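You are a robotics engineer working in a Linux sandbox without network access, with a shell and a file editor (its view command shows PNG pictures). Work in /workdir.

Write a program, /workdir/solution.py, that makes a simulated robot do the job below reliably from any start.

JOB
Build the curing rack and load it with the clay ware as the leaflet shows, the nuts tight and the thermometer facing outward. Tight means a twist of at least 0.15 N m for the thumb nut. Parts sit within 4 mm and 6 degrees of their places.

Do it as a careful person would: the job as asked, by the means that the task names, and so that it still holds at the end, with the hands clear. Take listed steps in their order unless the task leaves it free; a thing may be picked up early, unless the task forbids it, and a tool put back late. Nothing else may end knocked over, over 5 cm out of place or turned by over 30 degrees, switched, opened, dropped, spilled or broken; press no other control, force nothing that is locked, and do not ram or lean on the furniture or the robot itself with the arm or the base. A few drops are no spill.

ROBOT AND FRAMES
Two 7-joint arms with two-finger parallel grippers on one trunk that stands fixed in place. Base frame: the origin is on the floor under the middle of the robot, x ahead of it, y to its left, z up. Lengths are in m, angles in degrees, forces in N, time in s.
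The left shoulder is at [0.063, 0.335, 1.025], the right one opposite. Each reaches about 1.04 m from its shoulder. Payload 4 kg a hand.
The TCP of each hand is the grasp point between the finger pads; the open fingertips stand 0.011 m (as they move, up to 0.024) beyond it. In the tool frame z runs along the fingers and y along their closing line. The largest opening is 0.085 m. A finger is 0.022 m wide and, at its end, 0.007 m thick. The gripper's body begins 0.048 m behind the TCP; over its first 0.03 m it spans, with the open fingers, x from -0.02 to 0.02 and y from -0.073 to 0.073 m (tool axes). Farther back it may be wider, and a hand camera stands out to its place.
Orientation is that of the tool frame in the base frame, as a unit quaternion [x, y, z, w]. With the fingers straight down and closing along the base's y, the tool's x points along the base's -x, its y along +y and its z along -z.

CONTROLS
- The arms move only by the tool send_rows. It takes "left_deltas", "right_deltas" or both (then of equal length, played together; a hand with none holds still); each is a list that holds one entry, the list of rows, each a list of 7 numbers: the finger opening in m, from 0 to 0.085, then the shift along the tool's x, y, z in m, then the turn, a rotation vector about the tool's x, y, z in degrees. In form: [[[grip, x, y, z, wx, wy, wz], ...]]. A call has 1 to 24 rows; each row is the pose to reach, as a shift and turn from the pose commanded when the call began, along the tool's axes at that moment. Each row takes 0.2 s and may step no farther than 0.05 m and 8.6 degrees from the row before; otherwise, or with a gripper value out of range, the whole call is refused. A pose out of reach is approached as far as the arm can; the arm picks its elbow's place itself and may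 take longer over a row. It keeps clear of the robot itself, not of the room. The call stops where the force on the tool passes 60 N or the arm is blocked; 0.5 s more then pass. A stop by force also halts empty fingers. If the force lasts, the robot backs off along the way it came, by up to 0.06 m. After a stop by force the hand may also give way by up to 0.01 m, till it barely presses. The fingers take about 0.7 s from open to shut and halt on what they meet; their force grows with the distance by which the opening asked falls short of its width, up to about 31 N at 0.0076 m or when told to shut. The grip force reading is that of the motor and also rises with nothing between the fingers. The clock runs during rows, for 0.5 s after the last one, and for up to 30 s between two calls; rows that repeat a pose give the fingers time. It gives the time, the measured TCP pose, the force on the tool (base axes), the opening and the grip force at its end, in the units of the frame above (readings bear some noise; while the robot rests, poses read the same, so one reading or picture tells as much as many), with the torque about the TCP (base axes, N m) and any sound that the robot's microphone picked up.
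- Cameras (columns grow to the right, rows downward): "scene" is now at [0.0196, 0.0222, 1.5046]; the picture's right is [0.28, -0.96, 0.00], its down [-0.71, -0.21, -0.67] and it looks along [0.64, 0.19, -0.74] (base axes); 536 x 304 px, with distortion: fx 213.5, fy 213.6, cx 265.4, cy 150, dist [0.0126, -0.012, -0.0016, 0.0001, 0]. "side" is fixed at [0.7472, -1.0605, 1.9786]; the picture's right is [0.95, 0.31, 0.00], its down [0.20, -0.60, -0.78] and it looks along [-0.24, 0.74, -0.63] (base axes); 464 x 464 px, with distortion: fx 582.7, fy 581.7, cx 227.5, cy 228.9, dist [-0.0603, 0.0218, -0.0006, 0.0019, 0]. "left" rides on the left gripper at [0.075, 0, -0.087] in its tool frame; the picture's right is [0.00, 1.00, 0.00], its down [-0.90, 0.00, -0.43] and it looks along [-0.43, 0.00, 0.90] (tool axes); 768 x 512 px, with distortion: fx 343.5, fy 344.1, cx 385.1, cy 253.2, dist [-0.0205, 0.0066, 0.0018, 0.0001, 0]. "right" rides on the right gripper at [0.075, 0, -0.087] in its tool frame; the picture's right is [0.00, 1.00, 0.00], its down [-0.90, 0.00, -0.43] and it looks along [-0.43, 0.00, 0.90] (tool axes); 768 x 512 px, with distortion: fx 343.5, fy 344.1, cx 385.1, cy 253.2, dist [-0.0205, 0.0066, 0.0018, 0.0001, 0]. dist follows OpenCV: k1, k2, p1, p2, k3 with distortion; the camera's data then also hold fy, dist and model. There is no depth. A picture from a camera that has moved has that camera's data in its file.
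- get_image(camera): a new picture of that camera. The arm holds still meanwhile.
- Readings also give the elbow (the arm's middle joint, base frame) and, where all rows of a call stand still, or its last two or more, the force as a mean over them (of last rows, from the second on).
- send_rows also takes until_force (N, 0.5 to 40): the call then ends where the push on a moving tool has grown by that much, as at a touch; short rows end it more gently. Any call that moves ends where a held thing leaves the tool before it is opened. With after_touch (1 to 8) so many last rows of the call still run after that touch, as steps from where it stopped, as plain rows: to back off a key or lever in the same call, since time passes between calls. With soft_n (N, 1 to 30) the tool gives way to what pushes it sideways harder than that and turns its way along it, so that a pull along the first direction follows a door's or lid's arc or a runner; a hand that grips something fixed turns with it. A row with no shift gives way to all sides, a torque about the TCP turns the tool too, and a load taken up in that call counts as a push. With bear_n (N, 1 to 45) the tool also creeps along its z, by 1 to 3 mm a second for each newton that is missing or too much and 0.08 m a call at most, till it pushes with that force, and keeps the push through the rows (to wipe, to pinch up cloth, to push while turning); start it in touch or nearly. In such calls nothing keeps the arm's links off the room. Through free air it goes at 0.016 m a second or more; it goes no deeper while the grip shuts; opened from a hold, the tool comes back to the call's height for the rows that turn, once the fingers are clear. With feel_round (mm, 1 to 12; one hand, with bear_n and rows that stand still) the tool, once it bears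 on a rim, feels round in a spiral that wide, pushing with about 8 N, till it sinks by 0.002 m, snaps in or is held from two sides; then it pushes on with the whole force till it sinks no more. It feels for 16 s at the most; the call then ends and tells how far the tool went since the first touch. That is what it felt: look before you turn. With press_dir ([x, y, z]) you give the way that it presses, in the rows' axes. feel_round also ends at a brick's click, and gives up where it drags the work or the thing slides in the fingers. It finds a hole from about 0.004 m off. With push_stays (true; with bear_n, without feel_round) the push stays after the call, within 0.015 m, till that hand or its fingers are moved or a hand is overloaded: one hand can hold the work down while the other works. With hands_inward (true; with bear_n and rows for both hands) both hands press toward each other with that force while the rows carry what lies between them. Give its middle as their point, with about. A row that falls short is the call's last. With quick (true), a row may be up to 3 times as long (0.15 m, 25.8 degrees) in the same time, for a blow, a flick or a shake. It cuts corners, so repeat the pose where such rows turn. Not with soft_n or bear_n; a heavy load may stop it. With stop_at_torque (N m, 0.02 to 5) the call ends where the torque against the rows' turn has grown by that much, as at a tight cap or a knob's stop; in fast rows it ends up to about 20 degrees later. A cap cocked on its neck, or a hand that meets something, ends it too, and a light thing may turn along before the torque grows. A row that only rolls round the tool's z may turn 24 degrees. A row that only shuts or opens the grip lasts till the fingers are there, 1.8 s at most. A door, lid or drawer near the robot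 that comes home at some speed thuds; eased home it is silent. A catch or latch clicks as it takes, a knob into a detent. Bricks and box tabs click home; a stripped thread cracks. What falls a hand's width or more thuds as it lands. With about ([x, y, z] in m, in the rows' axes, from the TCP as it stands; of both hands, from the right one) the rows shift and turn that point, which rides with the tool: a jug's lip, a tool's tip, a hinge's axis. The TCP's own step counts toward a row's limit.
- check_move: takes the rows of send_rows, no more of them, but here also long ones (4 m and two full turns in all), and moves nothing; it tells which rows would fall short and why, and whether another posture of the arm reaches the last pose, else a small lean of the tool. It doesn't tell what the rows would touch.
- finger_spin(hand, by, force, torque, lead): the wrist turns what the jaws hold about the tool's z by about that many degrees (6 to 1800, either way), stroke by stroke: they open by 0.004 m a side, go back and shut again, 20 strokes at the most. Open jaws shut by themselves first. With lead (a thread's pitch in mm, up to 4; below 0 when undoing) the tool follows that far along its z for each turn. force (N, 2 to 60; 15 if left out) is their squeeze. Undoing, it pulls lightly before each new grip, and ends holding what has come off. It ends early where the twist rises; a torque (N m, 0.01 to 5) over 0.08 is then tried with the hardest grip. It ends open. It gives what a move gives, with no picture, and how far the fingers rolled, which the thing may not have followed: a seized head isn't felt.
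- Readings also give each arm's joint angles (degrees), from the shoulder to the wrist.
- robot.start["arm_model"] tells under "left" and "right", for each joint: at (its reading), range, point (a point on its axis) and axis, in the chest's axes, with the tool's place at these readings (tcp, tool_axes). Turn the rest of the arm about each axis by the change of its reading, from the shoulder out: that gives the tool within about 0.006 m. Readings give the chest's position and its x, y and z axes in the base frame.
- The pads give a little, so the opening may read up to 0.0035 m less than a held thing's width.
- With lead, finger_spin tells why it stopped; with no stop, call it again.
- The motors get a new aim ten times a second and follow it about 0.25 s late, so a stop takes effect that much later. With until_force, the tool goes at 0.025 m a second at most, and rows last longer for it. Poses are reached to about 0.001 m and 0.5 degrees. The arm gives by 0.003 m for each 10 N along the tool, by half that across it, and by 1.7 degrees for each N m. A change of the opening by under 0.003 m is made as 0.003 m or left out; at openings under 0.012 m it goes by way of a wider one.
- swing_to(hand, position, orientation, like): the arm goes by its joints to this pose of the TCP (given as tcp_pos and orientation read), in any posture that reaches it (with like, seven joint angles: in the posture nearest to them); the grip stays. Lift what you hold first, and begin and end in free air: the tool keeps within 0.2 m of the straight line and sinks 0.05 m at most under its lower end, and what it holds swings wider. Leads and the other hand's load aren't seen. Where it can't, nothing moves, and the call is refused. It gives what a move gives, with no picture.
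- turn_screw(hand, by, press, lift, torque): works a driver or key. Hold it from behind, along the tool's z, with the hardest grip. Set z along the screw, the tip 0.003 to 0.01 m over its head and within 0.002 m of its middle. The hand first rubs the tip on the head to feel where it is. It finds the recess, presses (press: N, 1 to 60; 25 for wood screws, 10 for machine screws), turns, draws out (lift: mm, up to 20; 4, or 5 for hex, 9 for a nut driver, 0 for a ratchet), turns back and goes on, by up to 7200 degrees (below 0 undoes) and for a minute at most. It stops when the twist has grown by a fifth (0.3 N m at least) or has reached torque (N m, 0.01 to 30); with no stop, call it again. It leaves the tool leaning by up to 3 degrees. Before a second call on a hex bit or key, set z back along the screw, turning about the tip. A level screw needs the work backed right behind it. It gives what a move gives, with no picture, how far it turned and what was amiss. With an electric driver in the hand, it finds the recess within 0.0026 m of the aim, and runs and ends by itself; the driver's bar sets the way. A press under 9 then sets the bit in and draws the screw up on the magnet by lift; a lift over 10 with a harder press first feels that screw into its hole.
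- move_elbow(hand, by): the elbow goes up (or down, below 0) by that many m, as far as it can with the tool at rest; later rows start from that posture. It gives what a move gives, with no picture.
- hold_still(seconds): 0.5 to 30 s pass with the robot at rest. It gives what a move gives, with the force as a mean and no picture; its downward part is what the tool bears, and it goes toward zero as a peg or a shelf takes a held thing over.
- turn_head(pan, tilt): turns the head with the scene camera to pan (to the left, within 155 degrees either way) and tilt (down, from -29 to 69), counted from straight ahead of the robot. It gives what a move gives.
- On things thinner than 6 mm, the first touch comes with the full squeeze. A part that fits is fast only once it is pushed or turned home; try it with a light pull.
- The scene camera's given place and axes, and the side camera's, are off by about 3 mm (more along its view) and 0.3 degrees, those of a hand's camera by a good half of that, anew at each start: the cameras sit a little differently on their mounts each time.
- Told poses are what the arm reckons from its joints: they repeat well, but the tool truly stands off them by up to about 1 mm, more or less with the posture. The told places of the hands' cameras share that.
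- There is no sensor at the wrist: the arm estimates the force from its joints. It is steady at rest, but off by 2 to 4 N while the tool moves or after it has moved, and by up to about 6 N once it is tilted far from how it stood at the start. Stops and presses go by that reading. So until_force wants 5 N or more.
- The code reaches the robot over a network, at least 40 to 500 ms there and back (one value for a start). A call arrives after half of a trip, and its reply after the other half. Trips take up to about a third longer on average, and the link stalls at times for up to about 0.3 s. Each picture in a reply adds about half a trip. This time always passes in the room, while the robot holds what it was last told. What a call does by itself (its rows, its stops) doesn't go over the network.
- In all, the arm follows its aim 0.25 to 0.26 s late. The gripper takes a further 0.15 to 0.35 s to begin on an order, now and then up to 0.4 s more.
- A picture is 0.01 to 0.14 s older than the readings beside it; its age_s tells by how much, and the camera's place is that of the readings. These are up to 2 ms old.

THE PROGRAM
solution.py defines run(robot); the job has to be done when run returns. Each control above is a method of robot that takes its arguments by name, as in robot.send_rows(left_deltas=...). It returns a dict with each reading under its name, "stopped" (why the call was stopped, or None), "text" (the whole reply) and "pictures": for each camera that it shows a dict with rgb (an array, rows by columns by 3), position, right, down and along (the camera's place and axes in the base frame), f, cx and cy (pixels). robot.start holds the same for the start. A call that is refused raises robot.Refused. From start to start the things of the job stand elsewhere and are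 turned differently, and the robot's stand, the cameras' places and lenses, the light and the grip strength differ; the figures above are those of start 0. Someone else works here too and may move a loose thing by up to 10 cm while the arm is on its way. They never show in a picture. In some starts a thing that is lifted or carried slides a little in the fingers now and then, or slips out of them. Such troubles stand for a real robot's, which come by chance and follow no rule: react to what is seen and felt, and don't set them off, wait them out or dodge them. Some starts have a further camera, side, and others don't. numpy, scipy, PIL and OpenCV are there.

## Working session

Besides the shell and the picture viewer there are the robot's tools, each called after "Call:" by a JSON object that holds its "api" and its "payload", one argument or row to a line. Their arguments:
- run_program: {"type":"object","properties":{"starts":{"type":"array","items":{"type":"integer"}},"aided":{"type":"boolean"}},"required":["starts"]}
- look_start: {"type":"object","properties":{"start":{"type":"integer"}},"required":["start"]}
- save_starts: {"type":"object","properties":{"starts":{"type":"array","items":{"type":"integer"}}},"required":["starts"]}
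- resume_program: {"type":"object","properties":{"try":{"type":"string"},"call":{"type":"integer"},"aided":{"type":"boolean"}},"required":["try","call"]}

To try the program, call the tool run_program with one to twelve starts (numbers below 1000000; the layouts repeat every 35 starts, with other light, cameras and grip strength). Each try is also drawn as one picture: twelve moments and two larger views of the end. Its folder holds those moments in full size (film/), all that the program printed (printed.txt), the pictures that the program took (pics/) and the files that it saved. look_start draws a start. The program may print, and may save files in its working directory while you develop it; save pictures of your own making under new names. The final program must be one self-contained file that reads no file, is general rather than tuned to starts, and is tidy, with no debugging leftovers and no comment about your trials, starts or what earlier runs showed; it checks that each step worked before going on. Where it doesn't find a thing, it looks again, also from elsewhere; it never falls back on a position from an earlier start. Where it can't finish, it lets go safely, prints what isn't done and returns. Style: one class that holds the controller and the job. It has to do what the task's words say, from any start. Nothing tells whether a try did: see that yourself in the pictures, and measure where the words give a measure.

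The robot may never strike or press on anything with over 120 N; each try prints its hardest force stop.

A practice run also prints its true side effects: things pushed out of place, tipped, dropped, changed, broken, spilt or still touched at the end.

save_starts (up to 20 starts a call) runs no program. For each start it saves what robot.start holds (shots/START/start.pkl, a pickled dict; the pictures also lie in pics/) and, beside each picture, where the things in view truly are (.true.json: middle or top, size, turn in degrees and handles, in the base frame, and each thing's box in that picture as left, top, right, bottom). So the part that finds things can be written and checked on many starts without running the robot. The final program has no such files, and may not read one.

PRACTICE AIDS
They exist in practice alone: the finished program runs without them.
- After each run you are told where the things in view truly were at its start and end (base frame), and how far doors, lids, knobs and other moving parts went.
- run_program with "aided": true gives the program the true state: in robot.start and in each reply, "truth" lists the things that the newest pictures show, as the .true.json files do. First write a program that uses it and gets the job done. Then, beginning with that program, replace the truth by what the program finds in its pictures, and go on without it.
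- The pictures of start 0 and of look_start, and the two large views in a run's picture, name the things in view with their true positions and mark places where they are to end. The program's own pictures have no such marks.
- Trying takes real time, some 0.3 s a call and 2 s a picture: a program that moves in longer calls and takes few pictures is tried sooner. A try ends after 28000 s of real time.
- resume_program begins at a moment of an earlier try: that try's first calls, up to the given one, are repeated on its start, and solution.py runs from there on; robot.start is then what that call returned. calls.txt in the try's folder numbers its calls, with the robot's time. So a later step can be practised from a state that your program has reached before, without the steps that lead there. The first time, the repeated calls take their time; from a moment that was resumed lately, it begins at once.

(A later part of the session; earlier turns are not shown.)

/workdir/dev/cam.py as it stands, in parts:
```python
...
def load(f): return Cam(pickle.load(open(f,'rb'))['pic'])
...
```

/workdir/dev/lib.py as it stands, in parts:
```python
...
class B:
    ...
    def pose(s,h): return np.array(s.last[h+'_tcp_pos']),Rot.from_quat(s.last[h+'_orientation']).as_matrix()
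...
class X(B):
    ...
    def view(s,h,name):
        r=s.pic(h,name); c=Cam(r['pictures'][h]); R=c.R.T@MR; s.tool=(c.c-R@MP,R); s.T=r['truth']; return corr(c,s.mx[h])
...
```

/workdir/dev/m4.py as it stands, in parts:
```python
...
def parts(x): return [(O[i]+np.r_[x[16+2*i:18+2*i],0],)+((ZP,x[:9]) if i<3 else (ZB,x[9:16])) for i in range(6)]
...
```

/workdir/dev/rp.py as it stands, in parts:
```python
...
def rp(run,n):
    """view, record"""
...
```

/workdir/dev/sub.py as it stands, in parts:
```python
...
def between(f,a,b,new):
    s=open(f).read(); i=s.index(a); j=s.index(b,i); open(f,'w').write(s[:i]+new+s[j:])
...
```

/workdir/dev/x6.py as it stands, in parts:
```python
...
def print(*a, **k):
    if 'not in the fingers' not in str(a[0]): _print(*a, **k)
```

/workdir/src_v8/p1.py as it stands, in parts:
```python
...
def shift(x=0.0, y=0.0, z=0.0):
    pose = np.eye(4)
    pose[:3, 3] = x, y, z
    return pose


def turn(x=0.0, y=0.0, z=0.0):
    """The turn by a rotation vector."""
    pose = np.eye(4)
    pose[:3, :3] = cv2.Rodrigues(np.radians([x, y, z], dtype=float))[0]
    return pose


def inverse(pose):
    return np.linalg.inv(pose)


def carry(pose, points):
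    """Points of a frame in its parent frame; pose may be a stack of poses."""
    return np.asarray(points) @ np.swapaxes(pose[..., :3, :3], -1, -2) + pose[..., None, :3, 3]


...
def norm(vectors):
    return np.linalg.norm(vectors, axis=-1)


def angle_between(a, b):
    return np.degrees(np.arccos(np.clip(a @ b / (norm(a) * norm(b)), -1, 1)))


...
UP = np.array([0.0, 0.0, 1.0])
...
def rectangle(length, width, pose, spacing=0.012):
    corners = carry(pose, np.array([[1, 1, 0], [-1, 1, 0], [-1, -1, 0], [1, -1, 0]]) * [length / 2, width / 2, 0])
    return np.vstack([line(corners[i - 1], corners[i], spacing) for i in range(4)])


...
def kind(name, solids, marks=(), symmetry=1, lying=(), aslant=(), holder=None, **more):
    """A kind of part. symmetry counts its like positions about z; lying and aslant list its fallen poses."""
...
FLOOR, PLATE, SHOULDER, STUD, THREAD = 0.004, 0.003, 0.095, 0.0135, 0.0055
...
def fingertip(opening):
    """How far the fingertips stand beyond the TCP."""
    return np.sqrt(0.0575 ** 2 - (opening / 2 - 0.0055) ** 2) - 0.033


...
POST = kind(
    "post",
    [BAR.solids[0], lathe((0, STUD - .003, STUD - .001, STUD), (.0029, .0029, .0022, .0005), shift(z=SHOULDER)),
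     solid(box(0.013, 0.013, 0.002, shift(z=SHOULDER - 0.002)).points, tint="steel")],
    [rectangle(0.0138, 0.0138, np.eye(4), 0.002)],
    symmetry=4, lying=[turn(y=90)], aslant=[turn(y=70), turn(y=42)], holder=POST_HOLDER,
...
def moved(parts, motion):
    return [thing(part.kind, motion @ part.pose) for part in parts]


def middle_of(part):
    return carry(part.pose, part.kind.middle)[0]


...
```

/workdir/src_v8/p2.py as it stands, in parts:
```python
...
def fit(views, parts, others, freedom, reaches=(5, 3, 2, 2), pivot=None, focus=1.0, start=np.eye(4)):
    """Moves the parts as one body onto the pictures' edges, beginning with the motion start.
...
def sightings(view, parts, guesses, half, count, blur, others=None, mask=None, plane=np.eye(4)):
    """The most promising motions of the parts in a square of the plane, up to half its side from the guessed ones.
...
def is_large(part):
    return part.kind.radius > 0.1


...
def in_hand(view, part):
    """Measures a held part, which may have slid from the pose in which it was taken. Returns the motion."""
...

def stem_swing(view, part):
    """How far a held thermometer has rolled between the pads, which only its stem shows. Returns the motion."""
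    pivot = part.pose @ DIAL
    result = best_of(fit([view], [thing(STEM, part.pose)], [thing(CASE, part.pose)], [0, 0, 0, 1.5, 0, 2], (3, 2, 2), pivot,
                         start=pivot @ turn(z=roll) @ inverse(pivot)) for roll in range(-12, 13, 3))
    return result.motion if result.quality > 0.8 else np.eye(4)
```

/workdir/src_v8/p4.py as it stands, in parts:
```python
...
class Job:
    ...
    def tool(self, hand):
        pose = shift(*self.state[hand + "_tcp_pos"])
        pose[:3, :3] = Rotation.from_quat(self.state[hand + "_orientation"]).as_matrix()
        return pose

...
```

```bash
cd /workdir/dev; export OMP_NUM_THREADS=1 OPENBLAS_NUM_THREADS=1; cat > r3.py <<'E'
from rp import *
cases=[c for c in pickle.load(open('r2.pkl','rb')) if c[2]=='post']
seen=set(); sel=[]
for c in cases:
    if c[3] or int(c[0][:3])>=28 and (c[0],c[1]-1) not in seen: sel.append(c)
    seen.add((c[0],c[1]))
def in_hand2(view, part):
    def merit(result):
        eye = carry(inverse(result.motion @ part.pose), view.eye)[0]
        edge_on = part.kind is POST and abs(eye[:2]).max() < POST.width / 2 + 0.002
        slide = norm(carry(result.motion - np.eye(4), carry(part.pose, part.kind.points))).max()
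        return result.quality - min(25 * slide, 0.3) - 0.3 * edge_on
    pivot = view.tool @ shift(z=fingertip(part.kind.width) - 0.01)
    firm = fit([view], [part], [], [0.0006, 0.0004, 0.0006, 0.3, 0.7, 0.3], (4, 3, 2, 2), pivot)
    pitches = [pivot @ turn(y=pitch) @ inverse(pivot) for pitch in ((0, -3, 3) if is_large(part) else (0, -5, 5, -10, 10, -16, 16))]
    slips = pitches + sightings(view, [part], pitches, 0.014, 12, 1.5, [], plane=view.tool @ turn(x=90))
    if part.kind is POST:
        for drop in (0.012,0.024,0.036):
            P=[pivot @ turn(y=pitch) @ inverse(pivot) @ shift(z=-drop) for pitch in range(-15,16,3)]
            slips += sightings(view, [part], P, 0.007, 6, 1.5, [], plane=view.tool @ turn(x=90))
    loose = max((fit([view], [part], [], [0.002, 0.0004, 0.002, 0.5, 3, 1], (8, 5, 3, 2, 2) if i<7 else (3,2,2), pivot, start=slip)
                 for i,slip in enumerate(slips)), key=merit)
    return (loose if is_large(part) or merit(loose) > merit(firm) + 0.16 else firm).motion
import copy
E0=POST.edges.copy(); E1=np.vstack([E0,rectangle(0.0138,0.0138,shift(z=SHOULDER),0.003)])
part=int(sys.argv[1]); print(len(sel))
for c in sel[part::2]:
    try: v,d=rp(c[0],c[1])
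    except Exception as e: continue
    if not d.load or len(d.load)<4: continue
    p=d.parts[d.load[0]]; p.pose=v.tool@inverse(d.load[3])
    T=[t for t in d.true if t.kind is POST]
    t=min(T,key=lambda t:norm(middle_of(t)-middle_of(p)))
    out=f"{c[0]} {c[1]} T{t.t['tilt']} slid{(inverse(v.tool)[:3,:3]@(middle_of(t)-middle_of(p))*1000).round(0)}"; bad=0
    for f,E in ((in_hand,E0),(in_hand2,E0),(in_hand2,E1)):
        POST.edges=E
        q=moved([p],f(v,p))[0]; e=(middle_of(q)-middle_of(t))*1000; a=angle_between(q.pose[:3,2],UP)
        out+=f" | {e.round(1)} t{a:.1f}"; bad|=norm(e)>2.5 or abs(a-t.t['tilt'])>1.5
    if bad or c[3]: print(out,flush=True)
E
python3 r3.py 0 > o1.txt & python3 r3.py 1 > o2.txt; wait; sort o1.txt o2.txt | cut -c1-170
```

```text
020_start0 62 T11 slid[-1.  1.  2.] | [-5.1  6.5 11.4] t16.5 | [-5.1  6.5 11.4] t16.5 | [0.2 0.6 5.4] t5.1
020_start0 63 T8 slid[ 2. -0.  3.] | [ 0.3  0.2 -1.3] t8.7 | [-0.9  1.5 -8.9] t15.5 | [ 0.1  0.3 -1.8] t8.7
020_start0 70 T9 slid[-1.  1.  2.] | [-4.4  6.  12.8] t12.7 | [-2.3  4.1 16.1] t10.4 | [-4.7  6.3 12.5] t10.9
020_start0 71 T9 slid[1. 0. 3.] | [ 0.3  0.9 -1.5] t9.6 | [ 0.4  0.8 -1.3] t9.5 | [-0.5  1.8 -3.4] t10.4
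020_start14 52 T10 slid[1. 2. 1.] | [-8.   2.4 15.7] t0.5 | [-7.2  2.4 15.2] t0.7 | [-7.7  2.4 16. ] t0.3
020_start14 53 T7 slid[0. 1. 3.] | [0.8 0.5 2.1] t7.4 | [ 0.6  0.8 -0.1] t6.4 | [0.7 0.8 0. ] t6.5
020_start14 69 T0 slid[ 0.  1. -1.] | [ 0.5  1.1 -4.6] t4.2 | [ 0.1  1.  -5.4] t4.4 | [-0.   1.1 -5.8] t4.5
020_start14 92 T9 slid[-1.  0.  1.] | [-7.3  1.3 15.4] t1.5 | [-8.6  1.9 15.4] t0.7 | [-8.7  1.6 14. ] t0.8
020_start5 36 T0 slid[ 0. -1.  2.] | [-5.3 -0.4 13.5] t15.7 | [-0.9 -1.5  1.5] t0.6 | [-0.6 -1.1 -4.4] t4.7
025_start3 50 T1 slid[ 0.  1. -1.] | [-0.3  0.7 -0.6] t0.4 | [-0.3  0.7 -0.6] t0.4 | [-0.3  0.8 -0.4] t0.4
028_start0 33 T0 slid[-1.  1. 12.] | [0.8 0.  0.4] t0.1 | [-0.   1.  -2.6] t0.2 | [0.8 0.  0.4] t0.1
028_start14 48 T0 slid[-0.  1.  1.] | [-0.4  1.   0.8] t0.7 | [-0.4  1.   0.8] t0.7 | [-1.7  1.5 -1.5] t0.3
028_start14 56 T0 slid[1. 1. 2.] | [-0.3  1.4  0.2] t0.8 | [-0.3  1.4  0.2] t0.8 | [-0.5  1.4  1.1] t0.4
028_start2 43 T1 slid[-1. -0.  0.] | [ 0.6 -0.5  0.5] t0.6 | [ 0.6 -0.5  0.5] t0.6 | [-1.  -0.2 -2.4] t0.3
034_start14 43 T0 slid[0. 1. 1.] | [-1.6  1.4 -2.9] t0.7 | [-1.7  1.3 -3.1] t0.7 | [-0.1  1.4  0.3] t0.3
034_start14 46 T1 slid[0. 1. 2.] | [-2.5  1.9 -3.4] t0.1 | [-2.1  1.8 -2.6] t0.1 | [-2.4  1.8 -3.2] t0.0
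036_start20 105 T88 slid[-13.   0.   1.] | [ 9.4 -9.2  1. ] t89.6 | [ 9.4 -9.2  1. ] t89.6 | [ 9.4 -9.2  1. ] t89.6
036_start20 115 T92 slid[-0.  0.  1.] | [ 0.1 -0.4  0.8] t89.7 | [ 0.1 -0.4  0.8] t89.7 | [ 0.1 -0.4  0.7] t89.8
036_start20 120 T88 slid[-13.  -0.   0.] | [ 9.1 -9.7 -0. ] t89.8 | [ 9.1 -9.7 -0. ] t89.8 | [ 9.  -9.7 -0.1] t89.8
036_start20 148 T87 slid[-14.  -1.   2.] | [ 10.3 -10.1   1.3] t89.8 | [ 10.3 -10.1   1.3] t89.8 | [ 10.3 -10.1   1.3] t89.8
036_start20 64 T80 slid[-0. -1.  9.] | [ 0.6  0.3 -2.5] t83.5 | [ 0.6  0.4 -1.6] t79.6 | [ 0.4  0.6 -0.2] t82.1
036_start20 69 T87 slid[-14.  -1.   1.] | [ 9.1 -9.6  0.9] t90.2 | [ 9.1 -9.6  0.9] t90.2 | [ 9.1 -9.5  0.8] t90.2
036_start20 75 T92 slid[-1.  0.  1.] | [ 0.7 -0.6  0.7] t89.4 | [ 0.7 -0.6  0.7] t89.4 | [ 0.6 -0.5  0.6] t89.5
036_start20 80 T88 slid[-13.  -0.   1.] | [ 9.2 -9.4  0.5] t89.8 | [ 9.2 -9.4  0.5] t89.8 | [ 9.1 -9.3  0.4] t89.9
036_start20 87 T93 slid[-1. -0.  0.] | [-0.4 -0.4  0.6] t90.5 | [-0.4 -0.4  0.6] t90.5 | [-0.3 -0.4  0.6] t90.6
036_start20 92 T87 slid[-14.  -1.   2.] | [  9.  -10.6   1.9] t89.5 | [  9.  -10.6   1.9] t89.5 | [  9.1 -10.4   1.6] t89.7
036_start20 99 T92 slid[-1.  0.  1.] | [ 0.6 -0.1  1. ] t89.7 | [ 0.6 -0.1  1. ] t89.7 | [ 0.6 -0.1  0.9] t89.8
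036_start3 169 T0 slid[ 7.  1. -6.] | [-0.1  0.7  0. ] t0.5 | [-0.1  0.7  0. ] t0.5 | [-1.7  0.9 -2.3] t1.0
036_start3 173 T1 slid[ 6.  1. -6.] | [-0.4  0.8 -1. ] t1.5 | [-0.4  0.8 -1. ] t1.5 | [-1.   0.8 -1.9] t1.3
036_start3 189 T1 slid[-0.  1. -2.] | [ 0.1  0.7 -2.1] t1.0 | [ 0.1  0.7 -2.1] t1.0 | [ 0.   0.6 -2.6] t1.0
036_start3 193 T0 slid[-0.  1. -3.] | [ 0.2  0.6 -2.6] t0.1 | [ 0.2  0.6 -2.6] t0.1 | [ 0.   0.5 -3. ] t0.1
036_start3 197 T0 slid[-1.  1. -3.] | [ 0.3  1.5 -2.6] t0.2 | [ 0.3  1.5 -2.6] t0.2 | [ 0.1  1.4 -2.9] t0.1
037_start20 159 T84 slid[ 1. -1. -5.] | [-1.6  4.3 -3. ] t84.5 | [-1.2  2.5 -2.1] t84.5 | [-1.2  0.9 -0.8] t83.9
037_start3 46 T1 slid[ 0.  1. -1.] | [ 0.6  1.1 -0.1] t0.8 | [ 0.6  1.1 -0.1] t0.8 | [ 0.5  4.1 -1.5] t0.8
037_start3 49 T1 slid[-0.  0. -0.] | [ 0.3  0.3 -0.3] t0.8 | [ 0.3  0.3 -0.3] t0.8 | [ 0.6  2.8 -1.8] t0.5
038_start74 41 T0 slid[-1. -0.  2.] | [ 0.5 -0.5  0.8] t0.4 | [ 0.5 -0.5  0.8] t0.4 | [-1.1  1.5 -2.9] t0.8
038_start76 57 T5 slid[-4.  1. 20.] | [1.1 2.9 5.2] t11.7 | [ 0.5 -0.9  0.4] t5.3 | [ 0.6  0.6 -7.2] t4.9
038_start76 62 T6 slid[-4.  1. 21.] | [ 1.3  4.1 12.9] t0.4 | [ 0.7 -0.   3. ] t6.2 | [ 0.7 -0.1  0.7] t6.3
038_start76 67 T4 slid[3. 1. 8.] | [ 1.7  2.5 -7.2] t0.4 | [2.  6.7 5. ] t11.4 | [2.  6.7 5.2] t11.3
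038_start76 72 T3 slid[2. 1. 7.] | [ 0.3  5.  -7.6] t4.2 | [ 0.6 -0.9 -6.9] t3.0 | [ 0.7 -0.8 -7.3] t3.1
101
101
```

```bash
cd /workdir; cat src/p3.py
```

```text
# ----------------------------------------------------------------------- arms

SIDES = {"left": 1, "right": -1}
REACH, UPPER_ARM, FOREARM, BEND = 0.722, 0.4208, 0.3143, 112


def wrist_of(hand, tool):
    """The way from the shoulder to the wrist."""
    return tool[:3, 3] - 0.3095 * tool[:3, 2] - (0.06, 0.33 * SIDES[hand], 1.025)


def bearing(vector):
    return np.degrees(np.arctan2(vector[1], vector[0]))


def tilt_of(tool):
    return angle_between(tool[:3, 2], -UP)


def joint_angles(hand, tool):
    """The arm's joint angles for a tool pose, with the elbow up."""
    wrist, side = wrist_of(hand, tool), SIDES[hand]
    elbow = np.arccos(np.clip((wrist @ wrist - UPPER_ARM ** 2 - FOREARM ** 2) / (2 * UPPER_ARM * FOREARM), -1, 1))
    lean = np.arccos(wrist[2] / norm(wrist)) - np.arctan2(FOREARM * np.sin(elbow), UPPER_ARM + FOREARM * np.cos(elbow))
    rest = (turn(z=bearing(wrist)) @ turn(y=np.degrees(lean + elbow))).T @ tool
    return np.degrees([-side * np.radians(bearing(wrist)), lean, 0, elbow, side * np.arctan2(rest[1, 2], rest[0, 2]),
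                       np.arccos(np.clip(rest[2, 2], -1, 1)), side * np.arctan2(-rest[2, 1], rest[2, 0])])


def strain(hand, tool):
    """How awkward a tool pose is for the arm; infinite where it is out of range."""
    wrist, tilt = wrist_of(hand, tool), tilt_of(tool)
    if not 0.36 < norm(wrist) < REACH or tilt > 62:
        return np.inf
    bend, roll = np.abs(joint_angles(hand, tool)[5:])
    if bend > BEND or roll > 160:
        return np.inf
    near_trunk = wrist[0] < 0.2 and wrist[1] * SIDES[hand] < -0.3
    return (max(norm(wrist) - 0.64, 0) / 0.08) ** 2 + (roll / 160) ** 4 + (tilt / 45) ** 2 + 3 * near_trunk


def within_reach(hand, tool):
    """The pose, drawn level toward the shoulder as far as the arm's length and the wrist's bend demand."""
    for _ in range(20):
        wrist = wrist_of(hand, tool)
        excess = max(norm(wrist) - REACH - 0.004, 0.0015 * (joint_angles(hand, tool)[5] - BEND - 1.5))
        if excess < 0.0005:
            break
        tool = shift(*(-excess * wrist[:2] / norm(wrist[:2]))) @ tool
    return tool


def tilt_and_yaw(hand, tool):
    """Splits a tool's turn into a tilt and a yaw that is counted within the last joint's range."""
    axis = np.cross(-UP, tool[:3, 2])
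    tilt = axis / (norm(axis) + 1e-12) * tilt_of(tool)
    ahead = bearing(wrist_of(hand, tool))
    return np.r_[tilt, ahead + (heading(turn(*-tilt) @ tool @ DOWN) - ahead) % 360]


def glide(hand, start, goal, stride=0.03):
    """Poses along a straight way on which the last joint stays within its range."""
    a, b = (np.r_[pose[:3, 3], tilt_and_yaw(hand, pose)] for pose in (start, goal))
    count = int(np.ceil(max(norm(b[:3] - a[:3]) / stride, norm(b[3:] - a[3:]) / 6.5, 1)))
    return [shift(*p[:3]) @ turn(*p[3:6]) @ turn(z=p[6]) @ DOWN for p in np.linspace(a, b, count + 1)[1:]]


def gap(a, b):
    """A lower bound of the distance between two parts."""
    def beyond(one, other):
        points = carry(inverse(other.pose) @ one.pose, one.kind.points)
        heights = np.minimum.reduceat(points @ other.kind.planes[:, :3].T + other.kind.planes[:, 3], one.kind.first_points)
        return np.maximum.reduceat(heights, other.kind.first_planes, 1)

    rough = norm(middle_of(a) - middle_of(b)) - a.kind.radius - b.kind.radius
    return rough if rough > 0.02 else np.maximum(beyond(a, b), beyond(b, a).T).min()


def clearance(body, obstacles):
    return min([1.0] + [gap(a, b) for a in body for b in obstacles])


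def lowest(part):
    return carry(part.pose, part.kind.points)[:, 2].min()


def hand_body(opening):
    return [thing(hand_kind(round(opening * 1000)), np.eye(4)), thing(WRIST, np.eye(4))]


def crowding(tool, kind_of, obstacles, least=0.0015):
    """How tight the hand stands among the obstacles around a part of this kind; infinite if it would touch."""
    body = moved(hand_body(kind_of.opening), tool)
    room = min(clearance(body[:1], obstacles), clearance(body[1:], obstacles) - 0.006, lowest(body[1]) - BOARD)
    return np.inf if room < least else (max(0.01 - room, 0) / 0.008) ** 2


def blindness(tool, spot, radius, obstacles):
    """How much of the near side of a level circle around the spot the obstacles hide from the hand's camera."""
    eye = (tool @ CAMERA)[:3, 3]
    points = spot + radius * np.array([turn(z=bearing(eye - spot) + angle)[:3, 0] for angle in (-50, 0, 50)])
    return np.any([hidden(eye, points, other) for other in obstacles], 0).mean()


def is_overhung(tool, body, obstacles):
    """Whether the body would meet the deck if it rose from here."""
    decks = [other for other in obstacles if is_large(other) and lowest(other) > tool[2, 3]]
    return bool(decks) and any(clearance(moved(body, shift(z=z) @ tool), decks) < 0.002 for z in np.arange(0.015, 0.13, 0.015))


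def stand_off(tool, body, distance, obstacles):
    """The tool drawn away by the distance: upward, or back along itself and out from under the deck."""
    if not is_overhung(tool, body, obstacles):
        return shift(z=distance) @ tool
    backed = [tool @ shift(z=-distance - more) for more in (0.01, 0.04, 0.07)]
    return next((pose for pose in backed if not is_overhung(pose, body, obstacles)), backed[-1])


def has_way_out(hand, tool, kind_of, obstacles):
    body = hand_body(kind_of.opening)
    if not is_overhung(tool, body, obstacles):
        return True
    hover = stand_off(tool, body, kind_of.hover, obstacles)
    return not is_overhung(hover, body, obstacles) and all(
        strain(hand, pose) + crowding(pose, kind_of, obstacles) < np.inf for pose in glide(hand, tool, hover, 0.02))


def easiest(hand, tools, kind_of, spot, obstacles, surcharges=0):
    """The cost and the index of the best of these tool poses for taking or leaving a part at the spot."""
    strains = np.add(surcharges, [max(strain(hand, tool), strain(hand, shift(z=kind_of.hover) @ tool)) for tool in tools])
    best = (np.inf, 0)
    for i in np.argsort(strains):
        if strains[i] >= best[0]:
            break
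        cost = strains[i] + crowding(tools[i], kind_of, obstacles)
        if cost < best[0] and has_way_out(hand, tools[i], kind_of, obstacles):
            best = min(best, (cost + 1.5 * blindness(tools[i], spot + (kind_of.entry + 0.002) * UP, kind_of.width / 2, obstacles), i))
    return best


def grasp_on(part, grip):
    """The tool pose of a grip on the part, raised so that the fingertips clear what the part rests on."""
    tool = part.pose @ grip
    fingers = thing(hand_kind(round(part.kind.width * 1000)), tool)
    floor = part.pose[2, 3] if part.pose[2, 2] > 0.99 else lowest(part)
    return shift(z=max(floor + part.kind.spare - lowest(fingers), 0)) @ tool


def plan_strokes(hand, stud, grip, obstacles):
    """The best clockwise stroke of the hand about a nut on a stud: its cost, its first yaw and its length."""
    if tilt_of(grip) > 32:
        return np.inf, 0, 0
    yaws = np.arange(0, -360, -10)
    tools = [stud @ shift(z=-THREAD) @ turn(z=yaw) @ grip for yaw in yaws]
    costs = [strain(hand, tool) for tool in tools]
    costs = 2 * [cost if cost == np.inf else cost + crowding(tool, NUT, obstacles) for cost, tool in zip(costs, tools)]
    return min((max(costs[i:i + steps + 1]) + 90 / steps - 5 + 3 * (tilt_of(grip) > 4), yaws[i], 10 * steps)
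               for i in range(36) for steps in range(9, 19))


def plan_release(hand, kind_of, grip, goal, obstacles, onto_stud=False):
    """The cost of leaving a part in this grip at the goal, and the best of its like positions there."""
    if onto_stud:
        cost, yaw, _ = plan_strokes(hand, goal, grip, obstacles)
        return cost, turn(z=yaw)
    cost, i = easiest(hand, [goal @ spin @ grip for spin in kind_of.spins], kind_of, goal[:3, 3], obstacles)
    return cost, kind_of.spins[i]


def plan_transfer(part, goal, obstacles, failed, onto_stud=False):
    """The easiest way for one hand to take the part and leave it at the goal, shunning grasps that have failed.

    Where the usual grip isn't possible, a shallower one is taken, or one elsewhere along a fallen post."""
    def surcharge(grip, grasp):
        off_centre = abs((inverse(part.pose @ grip) @ grasp)[1, 3]) > 0.002
        return np.inf if off_centre else 2.0 * sum(
            other is hand and norm((tool - grasp)[:3, 3]) < 0.02 and norm(rotation_vector(inverse(tool) @ grasp)) < 25
            for other, tool in failed)

    kind_of, best = part.kind, Record(cost=np.inf)
    for shallower, along in itertools.product((0, 0.004), (0, -0.022, 0.022, -0.042) if kind_of is POST and is_fallen(part) else (0,)):
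        for hand, one in itertools.product(SIDES, kind_of.grips):
            grips = [shift(z=along) @ spin @ one @ shift(z=-shallower) for spin in kind_of.spins]
            grips = [grip for grip in grips if (part.pose @ grip)[2, 2] < -0.46]
            grasps = [grasp_on(part, grip) for grip in grips]
            cost, i = easiest(hand, grasps, kind_of, part.pose[:3, 3], obstacles, list(map(surcharge, grips, grasps)))
            if cost < best.cost:
                more, spin = plan_release(hand, kind_of, inverse(part.pose) @ grasps[i], goal, obstacles, onto_stud)
                if cost + more < best.cost:
                    best = Record(cost=cost + more, hand=hand, grip=grips[i], spin=spin, goal=goal)
        if best.cost < np.inf:
            break
    return best


def plan_relay(part, goal, spots, obstacles, failed):
    """The first transfer on the part's way to the goal, which may lead over free spots, to change hands or grips.

    A post that lies aslant can't be measured well, so it is first laid flat."""
    def leg(start, end):
        return plan_transfer(thing(part.kind, start), end, obstacles, failed, part.kind is NUT and end is goal)

    aslant = part.kind is POST and 0.1 < abs(part.pose[2, 2]) < 0.99
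    best = Record(cost=np.inf) if aslant else leg(part.pose, goal)
    total = best.cost
    for spot in spots:
        if total < (4 if spot is spots[0] else 12):
            break
        standing = 1 + leg(spot, goal).cost
        stops = [spot @ turn(z=yaw) @ shift(*(-part.kind.middle[2] * pose[:2, 2])) @ pose
                 for pose in part.kind.lying for yaw in range(0, 360, 45) if (aslant or is_fallen(part)) and abs(pose[2, 2]) < 0.5]
        for stop in [spot] * (not aslant) + [one for one in stops if norm(carry(one - part.pose, part.kind.points)).max() > 0.01]:
            first = leg(part.pose, stop)
            if first.cost + 1 < total:
                rest = standing if stop is spot else 1 + min(leg(stop, goal).cost, leg(stop, spot).cost + standing)
                if first.cost + rest < total:
                    total, best = first.cost + rest, first
    return best


def route(hand, start, goal, body, obstacles, low):
    """A way from start to goal that climbs no higher than the obstacles demand. Gives its least room and its poses.

    A low way, for a load, stays down as long as it can and may go round in front of the obstacles."""
    def at(pose, height, back=0.0):
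        return shift(-np.clip(pose[0, 3] - 0.33, 0, back), 0, height - pose[2, 3]) @ pose

    def headway(pose):
        """The room at the lowest clear height over a pose of the track, and that height."""
        best = (-np.inf, floor)
        for height in np.arange(floor, max(floor + 0.01, 1.26), 0.015):
            tool = within_reach(hand, at(pose, height))
            parts = moved(body, tool)
            room = min(clearance(parts, obstacles), min(map(lowest, parts)) - BOARD + 0.003)
            best = max(best, (room if norm(wrist_of(hand, tool)) > 0.33 else -1.0, height))
            if best[0] > 0.012:
                break
        return best

    floor, ways = (min if low else max)(start[2, 3], goal[2, 3]), []
    for back in (0, 0.08, 0.16):
        corners = [at(start, floor), at(start, floor, back), at(goal, floor, back), at(goal, floor)]
        track = corners[:1] + [pose for a, b in zip(corners, corners[1:]) if not np.allclose(a, b) for pose in glide(hand, a, b)]
        rooms, heights = zip((1.0, start[2, 3]), *map(headway, track[1:-1]), (1.0, goal[2, 3]))
        heights = np.minimum(np.maximum.accumulate(heights), np.maximum.accumulate(heights[::-1])[::-1])
        heights = np.max([heights, np.r_[heights[1:], 0], np.r_[0, heights[:-1]]], 0)
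        path = [within_reach(hand, at(pose, height)) for pose, height in zip(track, heights)]
        ways.append((min(*rooms, 0.012), -np.sum(heights - COUNTER), path))
        if ways[-1][0] == 0.012 and (not low or len(track) < 5):
            break
    room, _, path = max(ways, key=lambda way: way[:2])
    return room, path


def honeycomb(rings, spacing, yaw):
    """Level offsets in so many rings, from the middle outward; those along the yaw come first."""
    steps = range(rings, -rings - 1, -1)
    places = [(i + j / 2, 0.866 * j, 0) for i in steps for j in steps if abs(i + j) <= rings]
    return spacing * carry(turn(z=yaw), sorted(places, key=lambda place: np.hypot(place[0], 1.1 * place[1])))


def overlook(x, y, height=1.33):
    """The tool pose whose camera looks straight down from here."""
    return shift(x, y, height) @ turn(z=-90) @ turn(x=180) @ inverse(CAMERA)


def viewpoints(hand, part):
    """Tool poses all around a part, from which the hand's camera sees it closely."""
    middle, distance = middle_of(part), 0.07 + min(part.kind.radius, 0.1)
    outward = bearing(wrist_of(hand, shift(*middle) @ DOWN))
    return [shift(*middle) @ turn(z=outward) @ turn(y=-lean) @ turn(z=yaw) @ shift(z=distance) @ DOWN
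            for lean in (0, 20, 40) for yaw in range(0, 360, 20)]


def aloft(hand, tool):
    """The pose raised above everything on the counter."""
    return within_reach(hand, shift(z=max(1.2 - tool[2, 3], 0)) @ tool)


def parking(hand):
    return shift(0.45, 0.6 * SIDES[hand], 1.2) @ turn(z=180 + 35 * SIDES[hand]) @ DOWN


def place_of(seat):
    return seat.host.pose @ seat.offset
```

```bash
cd /workdir; grep -h -A1 "next_move" runs/03[48]*/log.txt runs/028*/log.txt | grep -B1 "pick post" | grep next_move | awk '{print $6,$7}' | sort | uniq -c; cat dev/t6.py | head -30; cat dev/sub.py
```

```text
      8 pitch-0 direct
      1 pitch-50 direct
      1 pitch-90 post(0.3300,-0.0800,0.9219
     12 pitch10 direct
     10 pitch20 direct
from rp import *
def job(run,name):
    d=Record(**pickle.load(open(f'/workdir/runs/{run}/{name}.pkl','rb')))
    J=Job(Record(start={})); J.things=[thing(globals()[n],p) for n,p,b in d.things]
    for t,(n,p,b) in zip(J.things,d.things): t.base=None if b is None else J.things[b]
    J.seats=[Record(kind=globals()[k],host=J.things[h],offset=o,part=None if p is None else J.things[p],**m) for k,h,o,p,m in d.seats]
    return J
if __name__=='__main__':
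  J=job('034_start0','s1548'); th=J.every(THERMOMETER)[0]; seat=J.seats[-1]; goal=place_of(seat); obs=J.besides([th])
  spot=J.free_spots(th)[0]; print(spot[:3,3],lowest(th))
  def show(n,P,G):
    b=plan_transfer(thing(THERMOMETER,P),G,obs,[]); print(n,round(b.cost,2),*([b.hand,round(tilt_of(P@b.grip)),round(tilt_of(G@b.spin@b.grip))] if b.cost<np.inf else []))
  stop=J.next_move(seat)[1].goal
  for n,P in (('real',th.pose),('real+2',shift(z=.002)@th.pose),('stop',stop),('stop-2',shift(z=-.002)@stop)):
    show(n+' goal',P,goal); show(n+' spot',P,spot)
  show('standing',spot,goal)
  print(th.pose,stop)
def sub(f,a,b):
    s=open(f).read(); assert s.count(a)==1,(f,a,s.count(a)); open(f,'w').write(s.replace(a,b))
def between(f,a,b,new):
    s=open(f).read(); i=s.index(a); j=s.index(b,i); open(f,'w').write(s[:i]+new+s[j:])
p1,p2,p3,p4=[f'/workdir/src/p{i}.py' for i in (1,2,3,4)]
```

```bash
cd /workdir/dev; cat > e5.py <<'E'
from sub import *
between(p2,'def in_hand(view, part):','def stem_swing','''def in_hand(view, part):
    """Measures a held part, which may have slid from the pose in which it was taken. Returns the motion.

    A post that is seen edge-on fits too easily, since its foot then falls on its top."""
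    def merit(result):
        slide = norm(carry(result.motion - np.eye(4), carry(part.pose, part.kind.points))).max()
        edge_on = part.kind is POST and abs(carry(inverse(result.motion @ part.pose), view.eye)[0, :2]).max() < 0.009
        return result.quality - min(25 * slide, 0.3) - 0.3 * edge_on

    pivot, pads = view.tool @ shift(z=fingertip(part.kind.width) - 0.01), view.tool @ turn(x=90)
    firm = fit([view], [part], [], [0.0006, 0.0004, 0.0006, 0.3, 0.7, 0.3], (4, 3, 2, 2), pivot)
    angles = (0, -3, 3) if is_large(part) else (0, -5, 5, -10, 10, -16, 16)
    pitches = [pivot @ turn(y=angle) @ inverse(pivot) for angle in angles]
    slips = sightings(view, [part], pitches, 0.014, 12, 1.5, [], plane=pads)
    for drop in (0.012, 0.024, 0.036) if part.kind is POST else ():
        sunk = [pivot @ turn(y=angle) @ inverse(pivot) @ shift(z=-drop) for angle in range(-15, 16, 3)]
        slips += sightings(view, [part], sunk, 0.007, 6, 1.5, [], plane=pads)
    starts = [(pitch, (8, 5, 3, 2, 2)) for pitch in pitches] + [(slip, (4, 3, 2, 2)) for slip in slips]
    loose = max((fit([view], [part], [], [0.002, 0.0004, 0.002, 0.5, 3, 1], reaches, pivot, start=start)
                 for start, reaches in starts), key=merit)
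    return (loose if is_large(part) or merit(loose) > merit(firm) + 0.16 else firm).motion


''')
E
cp ../src/p2.py /tmp/p2_old.py; python3 e5.py
cat > r4.py <<'E'
from rp import *
src=open('/tmp/p2_old.py').read(); exec(src[src.index('def in_hand'):src.index('def stem_swing')].replace('def in_hand','def in_hand0'),sys.modules['rp'].__dict__)
from rp import in_hand0
cases=[c for c in pickle.load(open('r2.pkl','rb')) if int(c[0][:3])>=28 and (c[3] or c[2]=='post' or c[1]%3==0)]
for c in cases[int(sys.argv[1])::2]:
    v,d=rp(c[0],c[1])
    if not d.load or len(d.load)<4: continue
    p=d.parts[d.load[0]]; p.pose=v.tool@inverse(d.load[3])
    T=[t for t in d.true if t.kind is p.kind]
    if not T: continue
    t=min(T,key=lambda t:norm(middle_of(t)-middle_of(p)))
    out=f"{c[0]} {c[1]} {c[2]} T{t.t['tilt']}"; Q=[]
    for f in (in_hand0,in_hand):
        q=moved([p],f(v,p))[0]; e=(middle_of(q)-middle_of(t))*1000; a=angle_between(q.pose[:3,2],UP); Q.append(q.pose[:3,3])
        out+=f" | {e.round(1)} t{a:.1f}"
    if norm(Q[0]-Q[1])>.0007: print(out,flush=True)
print(len(cases))
E
export OMP_NUM_THREADS=1 OPENBLAS_NUM_THREADS=1; python3 r4.py 0 > o1.txt & python3 r4.py 1 > o2.txt; wait; sort o1.txt o2.txt | cut -c1-170; cat k1.py x6.py; cat mkres.py res.py
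```

```text
034_start14 46 post T1 | [-2.5  1.9 -3.4] t0.1 | [-1.8  1.9 -2. ] t0.3
036_start20 15 pot T3 | [-0.2  1.2  0.2] t0.7 | [-0.6  0.5  0.5] t5.1
037_start20 159 post T84 | [-1.6  4.3 -3. ] t84.5 | [-1.2  0.7 -0.8] t84.0
038_start74 23 pot T4 | [-0.3 -0.5 -0.4] t1.3 | [-1.1 -0.9  0.3] t0.2
038_start76 57 post T5 | [1.1 2.9 5.2] t11.7 | [ 0.5 -0.9  0.4] t5.3
038_start76 62 post T6 | [ 1.3  4.1 12.9] t0.4 | [ 1.3  4.1 -3.7] t0.5
038_start76 67 post T4 | [ 1.7  2.5 -7.2] t0.4 | [2.  6.7 5. ] t11.4
038_start76 72 post T3 | [ 0.3  5.  -7.6] t4.2 | [ 0.5 -0.9 -6.5] t3.0
212
212

DROP_KINDS={'post':1}

# experiment: lets parts fall in mid-carry
DROP = Record(kinds=globals().get('DROP_KINDS', {'nut': 2}), rng=None, count={}, open=None)
_send = Job.send
def send(self, hand, rows, **options):
    load = self.load
    if load and load.hand == hand and not options and len(rows) > 7 and not is_fallen(load.part) and not hasattr(load, 'passed') \
            and DROP.count.get(id(load.part), 0) < DROP.kinds.get(load.part.kind.name, 0):
        DROP.rng = DROP.rng or np.random.default_rng(int(1e6 * self.things[1].pose[0, 3]) + globals().get('SEED', 0))
        DROP.count[id(load.part)] = DROP.count.get(id(load.part), 0) + 1
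        k = DROP.rng.integers(0, len(rows) - 3)
        rows = np.array(rows[:k + 5]); rows[k:, 0] = min(load.part.kind.width + 0.02, 0.085)
        at = self.tool(hand) @ shift(*rows[min(k + 2, len(rows) - 1), 1:4])
        _send(self, hand, rows); _send(self, hand, [[0.0] + [0] * 6] * 2)
        self.picture('scene')
        say('DROP', load.part.kind.name, at[:3, 3].round(3))
        DROP.open = (load.part.kind.name, at[:3, 3].round(2), self.state['clock'], [])
        return 'the held thing left the tool'
    return _send(self, hand, rows, **options)
Job.send = send
_seek = Job.seek
def seek(self, part):
    t0 = self.state['clock']; p0 = DEV.pics
    try:
        _seek(self, part)
    finally:
        print('seek', DROP.open and DROP.open[1], versus(part), f"{self.state['clock'] - t0:.0f}s v{p0 + 1}-{DEV.pics}"); DROP.open = None
Job.seek = seek
def screw_down(self, seat):
    self.jaws(seat.hand, NUT.opening); self.centre_on(seat); print('  on stud', versus(seat.part))
    self.rise(seat.hand, NUT.hover); seat.done = True
Job.screw_down = screw_down
def build(self):
    last = max(i for i, s in enumerate(self.seats) if s.kind.name in DROP.kinds)
    for seat in self.seats[:last + 1]:
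        if seat.kind.name in globals().get('SKIP', ()): continue
        try:
            self.complete([seat])
        except RuntimeError as e:
            print('FAILED', e)
            loose = [p for p in self.every(seat.kind) if all(p is not s.part for s in self.seats)]
            bad = max(loose, key=lambda p: DROP.count.get(id(p), 0))
            if seat.kind is DECK or (seat.kind is POST and last > 6): return
            self.vain_searches = 0
            if self.load: self.empty_hand()
            self.things = self.besides([bad])
        self.vain_searches = 1
Job.build = build
_print = print
def print(*a, **k):
    if 'not in the fingers' not in str(a[0]): _print(*a, **k)
"""mkres.py run snapshotfile [experiment.py] : builds solution.py that resumes from a snapshot"""
import sys,pickle,base64,subprocess,zlib
run,name=sys.argv[1:3]
d=pickle.load(open(f'/workdir/runs/{run}/{name}.pkl','rb'))
call=d.get('call') or int(name[1:])
d={k:d[k] for k in('things','seats','mounts','opening','load')}
blob=base64.b64encode(zlib.compress(pickle.dumps(d))).decode()
open('/workdir/dev/res.py','w').write(f'''
import base64, zlib
SNAP = pickle.loads(zlib.decompress(base64.b64decode("{blob}")))
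def restore(self):
    DEV.job = self; DEV.calls = {call}
    self.state['clock'] = 0
    self.order("hold_still", seconds=0.5)
    self.things = [thing(globals()[n], p) for n, p, b in SNAP['things']]
    for t, (n, p, b) in zip(self.things, SNAP['things']): t.base = None if b is None else self.things[b]
    self.seats = [Record(kind=globals()[k], host=self.things[h], offset=o, part=None if p is None else self.things[p], **m) for k, h, o, p, m in SNAP['seats']]
    self.mount, self.opening = SNAP['mounts'], SNAP['opening']
    if SNAP['load']:
        i, hand, grip, first, origin = SNAP['load']
        self.load = Record(part=self.things[i], hand=hand, grip=grip, first_grip=first, origin=origin)
Job.survey = restore
Job.lay_out_seats = lambda self: None
''')
subprocess.run(['/workdir/mk.sh','hooks','res']+sys.argv[3:])
print('resume at call',call)

import base64, zlib
SNAP = pickle.loads(zlib.decompress(base64.b64decode("eJzNmHlcE0cUx0NIQETkUsvlUVSKn6rUAxEMjggBIQeIUNFiIUAkREloDgUVSvBAdKUKa/1Q0XoUbwVvhbQLQtRKraIt0tKABbHWjxRab1HphiSo1IElBOr+sdm893bmu7+ZeXOkUjaHDyO1XcmoM2Ik4cUJYsXoAvzZmEn38mXSQ1BkiEAan5A0PiJaKOKOj5culsRxRCJOEooMiBBxo4UCsUQkjZag2ShCbYtEEWNBjDokG2WQVqPeBlFoOhqMOjMMGBQGZQ3KM0aoMZKkBK7qJfLCqWjGWrXfEDGgoWw2O6AVv9puDJIEjcrwTlUUbqQ8b20CblfPKU81RgCS5qJN8884PaUBkNR2rEwTp/XXCMrGnkG3YKS3Xs1gWAn1sCy0Ebzd/yoOxTHY6ShiGOTFRnlGPBPVh/FM3/wsaxx0xYNH14JGFYFJZiMvX69oaq/4Itky0sn2d60dpGritP4je8qtLudnQkCawaaAUdvlfsRBKT50b0anpKvVBJiWCEKKZWjiiJImkt1CI9ybCZEyDNo0DQzRSdOA6AMi+yi4pmnDy7964nYWStow7pK7jEdMUxUpb4wulDN3LWVNuHoTSlnlavMxFTkK7aJ9Q9nT/tldSsRoJt2LQQ/utOG1L3UsJuv29NHrcutBx8K1T1ZFLVYX5JVQSUXD7+3dsYXwYOIBXSC3b6gvPZ9YC4WkVmWG5fv+CoVUjOM4UXsb8uBz5Z2GmNtQyEqreTEbDvwChfSpSjBwJw6JGLJDOx/rMNDYRO6iZrMGKOjlR0XfBbBqoKDrAgxLF+YQVzNUF8h1I6yR713h/VL+yb6XuUI45EfPCjdv0xckLL/Pvp73sL9DLTS//2nr6FyRWgod6cod1UO3+RPM72RdKatsYn+z3VgPpVQkNZ6a1FICpXyAJT4czSROiVCCAufoNg2l2KzJ2hmghKbOisSGQN+Bcr0leMRUhRoxK5Dp00X+vOajKHa60wRkKy8mWa4+3k5Aa5ybucuyDqSp7eCKJk7rp4qnzT7gVQ0V98cw25tZ3UhNIl1kZT+tedSC1ENlnT6BeclBCe8B3Z43l3VGmVqiSBc0NIG/jtR5KnNOtFMC+ztOxUG3tHaQoonT+lOshYcei+FSTq82rx35ZS9LOSO8akvB3jqolP1aB7uUJmH6W4J0KmVmZI5RbV0TyCObPDu76WR7rdappNiib2rBHrUdbNDEaf2yI2bTzpjDpYySI/zIzb0s5a7g7KCpg2uhUi6Q3HKvzoJnT/1KSVtxwjoH3+58HfyhuUfAqvZSS7JORFRl3AbH1HbMQxOn9dcnN0XuPwSXMql8zkSXbkzrpiGz6MGsQBY9pIuMlBhv+9Qm8yjw27eEdfreK6CHxr4Ths35A/iq7Zg2TusvuL/SpVShhPZQs/Izu/sTnDkZQ1TEc0LoLCI59F0gxiXmIlQxlyNp25w7q7dMDANd1ij2L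spRRrKT0DVKVzzP9/99jRWVQExpw2R8Yo0RCrjoWrEE7RE3rJ5e4aYmo7zzPUbWSI11rKJXkCmvkNVLGd2YmW4ZXpENxVDmkPq8rWUjCqDdulvMln3KDM123WI20yszdBjqVWfzPmXWj87WrzG3nWURYsaMwwdNctqzU96xVI2dpo3rnOEVyz84sUUY7AypAzP5tbSh2ugyyP9Hd87FnSKejBjygGTUGWdGKDyOIAZP1ou5CyX4T6woLqHTafE9BxmyfmUTtl5smmLncR5cqLEYncbZSbt/zPP5GXMfOaKxa+LADX+5CbIqUR4+sMV+LdOB9vZ2asaQQ7vLXhzZSggeMZQIcUoKYiSO5izmiNBslGfx5oEyb9B/j5O9+xli79s/CcMLWYNH4W9LRMJFXJRxQto3LQcd1N1qOdO2lsvgmxuQSAhVFBfLk6B8S/xPZ+TL/Fc8kc+vw3zTB89LmXIXM1meTyYDlJa5Isoh7FM3udauiQO+M7ZPtLubSzud4uNYmT9Dro9m49vgkHw71W0ofvPuB5z2WcjCNc3Bd8RtjPl6agqdc1V3moKtGvYZehr2Os8IOhJrz2F1g+7pEudZCl8uyeb1LTSskncauqfrdh2h39jZ9YQ8D9pHHktv5lrmHYZ2bJ3IuYhRvFAqwDdMeJrkW3SRFqli8wut+P7Y39TE1tLXE3wbbPcDxh+KcQaeK5jrOBAoGK73FX6eWEuhTeNLPC5iidu5xmIWVmh2rWDzjWAQeP1FxZrAocDzrPPUeSUsYH2VOVxVXtrMErvlxt7E0uLYLiBdXIcLVIW6/3wovrqCjqV/4BoUXDgZC52Yb8i8MgsbY5mt/OwKHSxSpB9UQY59fLGysoyFPWsd09/vCwYm9uy3d2nZZEDKEXlYlbKA4/EcY1V5RZ+zflosm08IUooYCxO4gjhBbLuufmC3RM5PeVrd9gHt/6T4WkLIiUHZ0vH/AiN5XS4=")))
def restore(self):
    DEV.job = self; DEV.calls = 422
    self.state['clock'] = 0
    self.order("hold_still", seconds=0.5)
    self.things = [thing(globals()[n], p) for n, p, b in SNAP['things']]
    for t, (n, p, b) in zip(self.things, SNAP['things']): t.base = None if b is None else self.things[b]
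    self.seats = [Record(kind=globals()[k], host=self.things[h], offset=o, part=None if p is None else self.things[p], **m) for k, h, o, p, m in SNAP['seats']]
    self.mount, self.opening = SNAP['mounts'], SNAP['opening']
    if SNAP['load']:
        i, hand, grip, first, origin = SNAP['load']
        self.load = Record(part=self.things[i], hand=hand, grip=grip, first_grip=first, origin=origin)
Job.survey = restore
Job.lay_out_seats = lambda self: None
```

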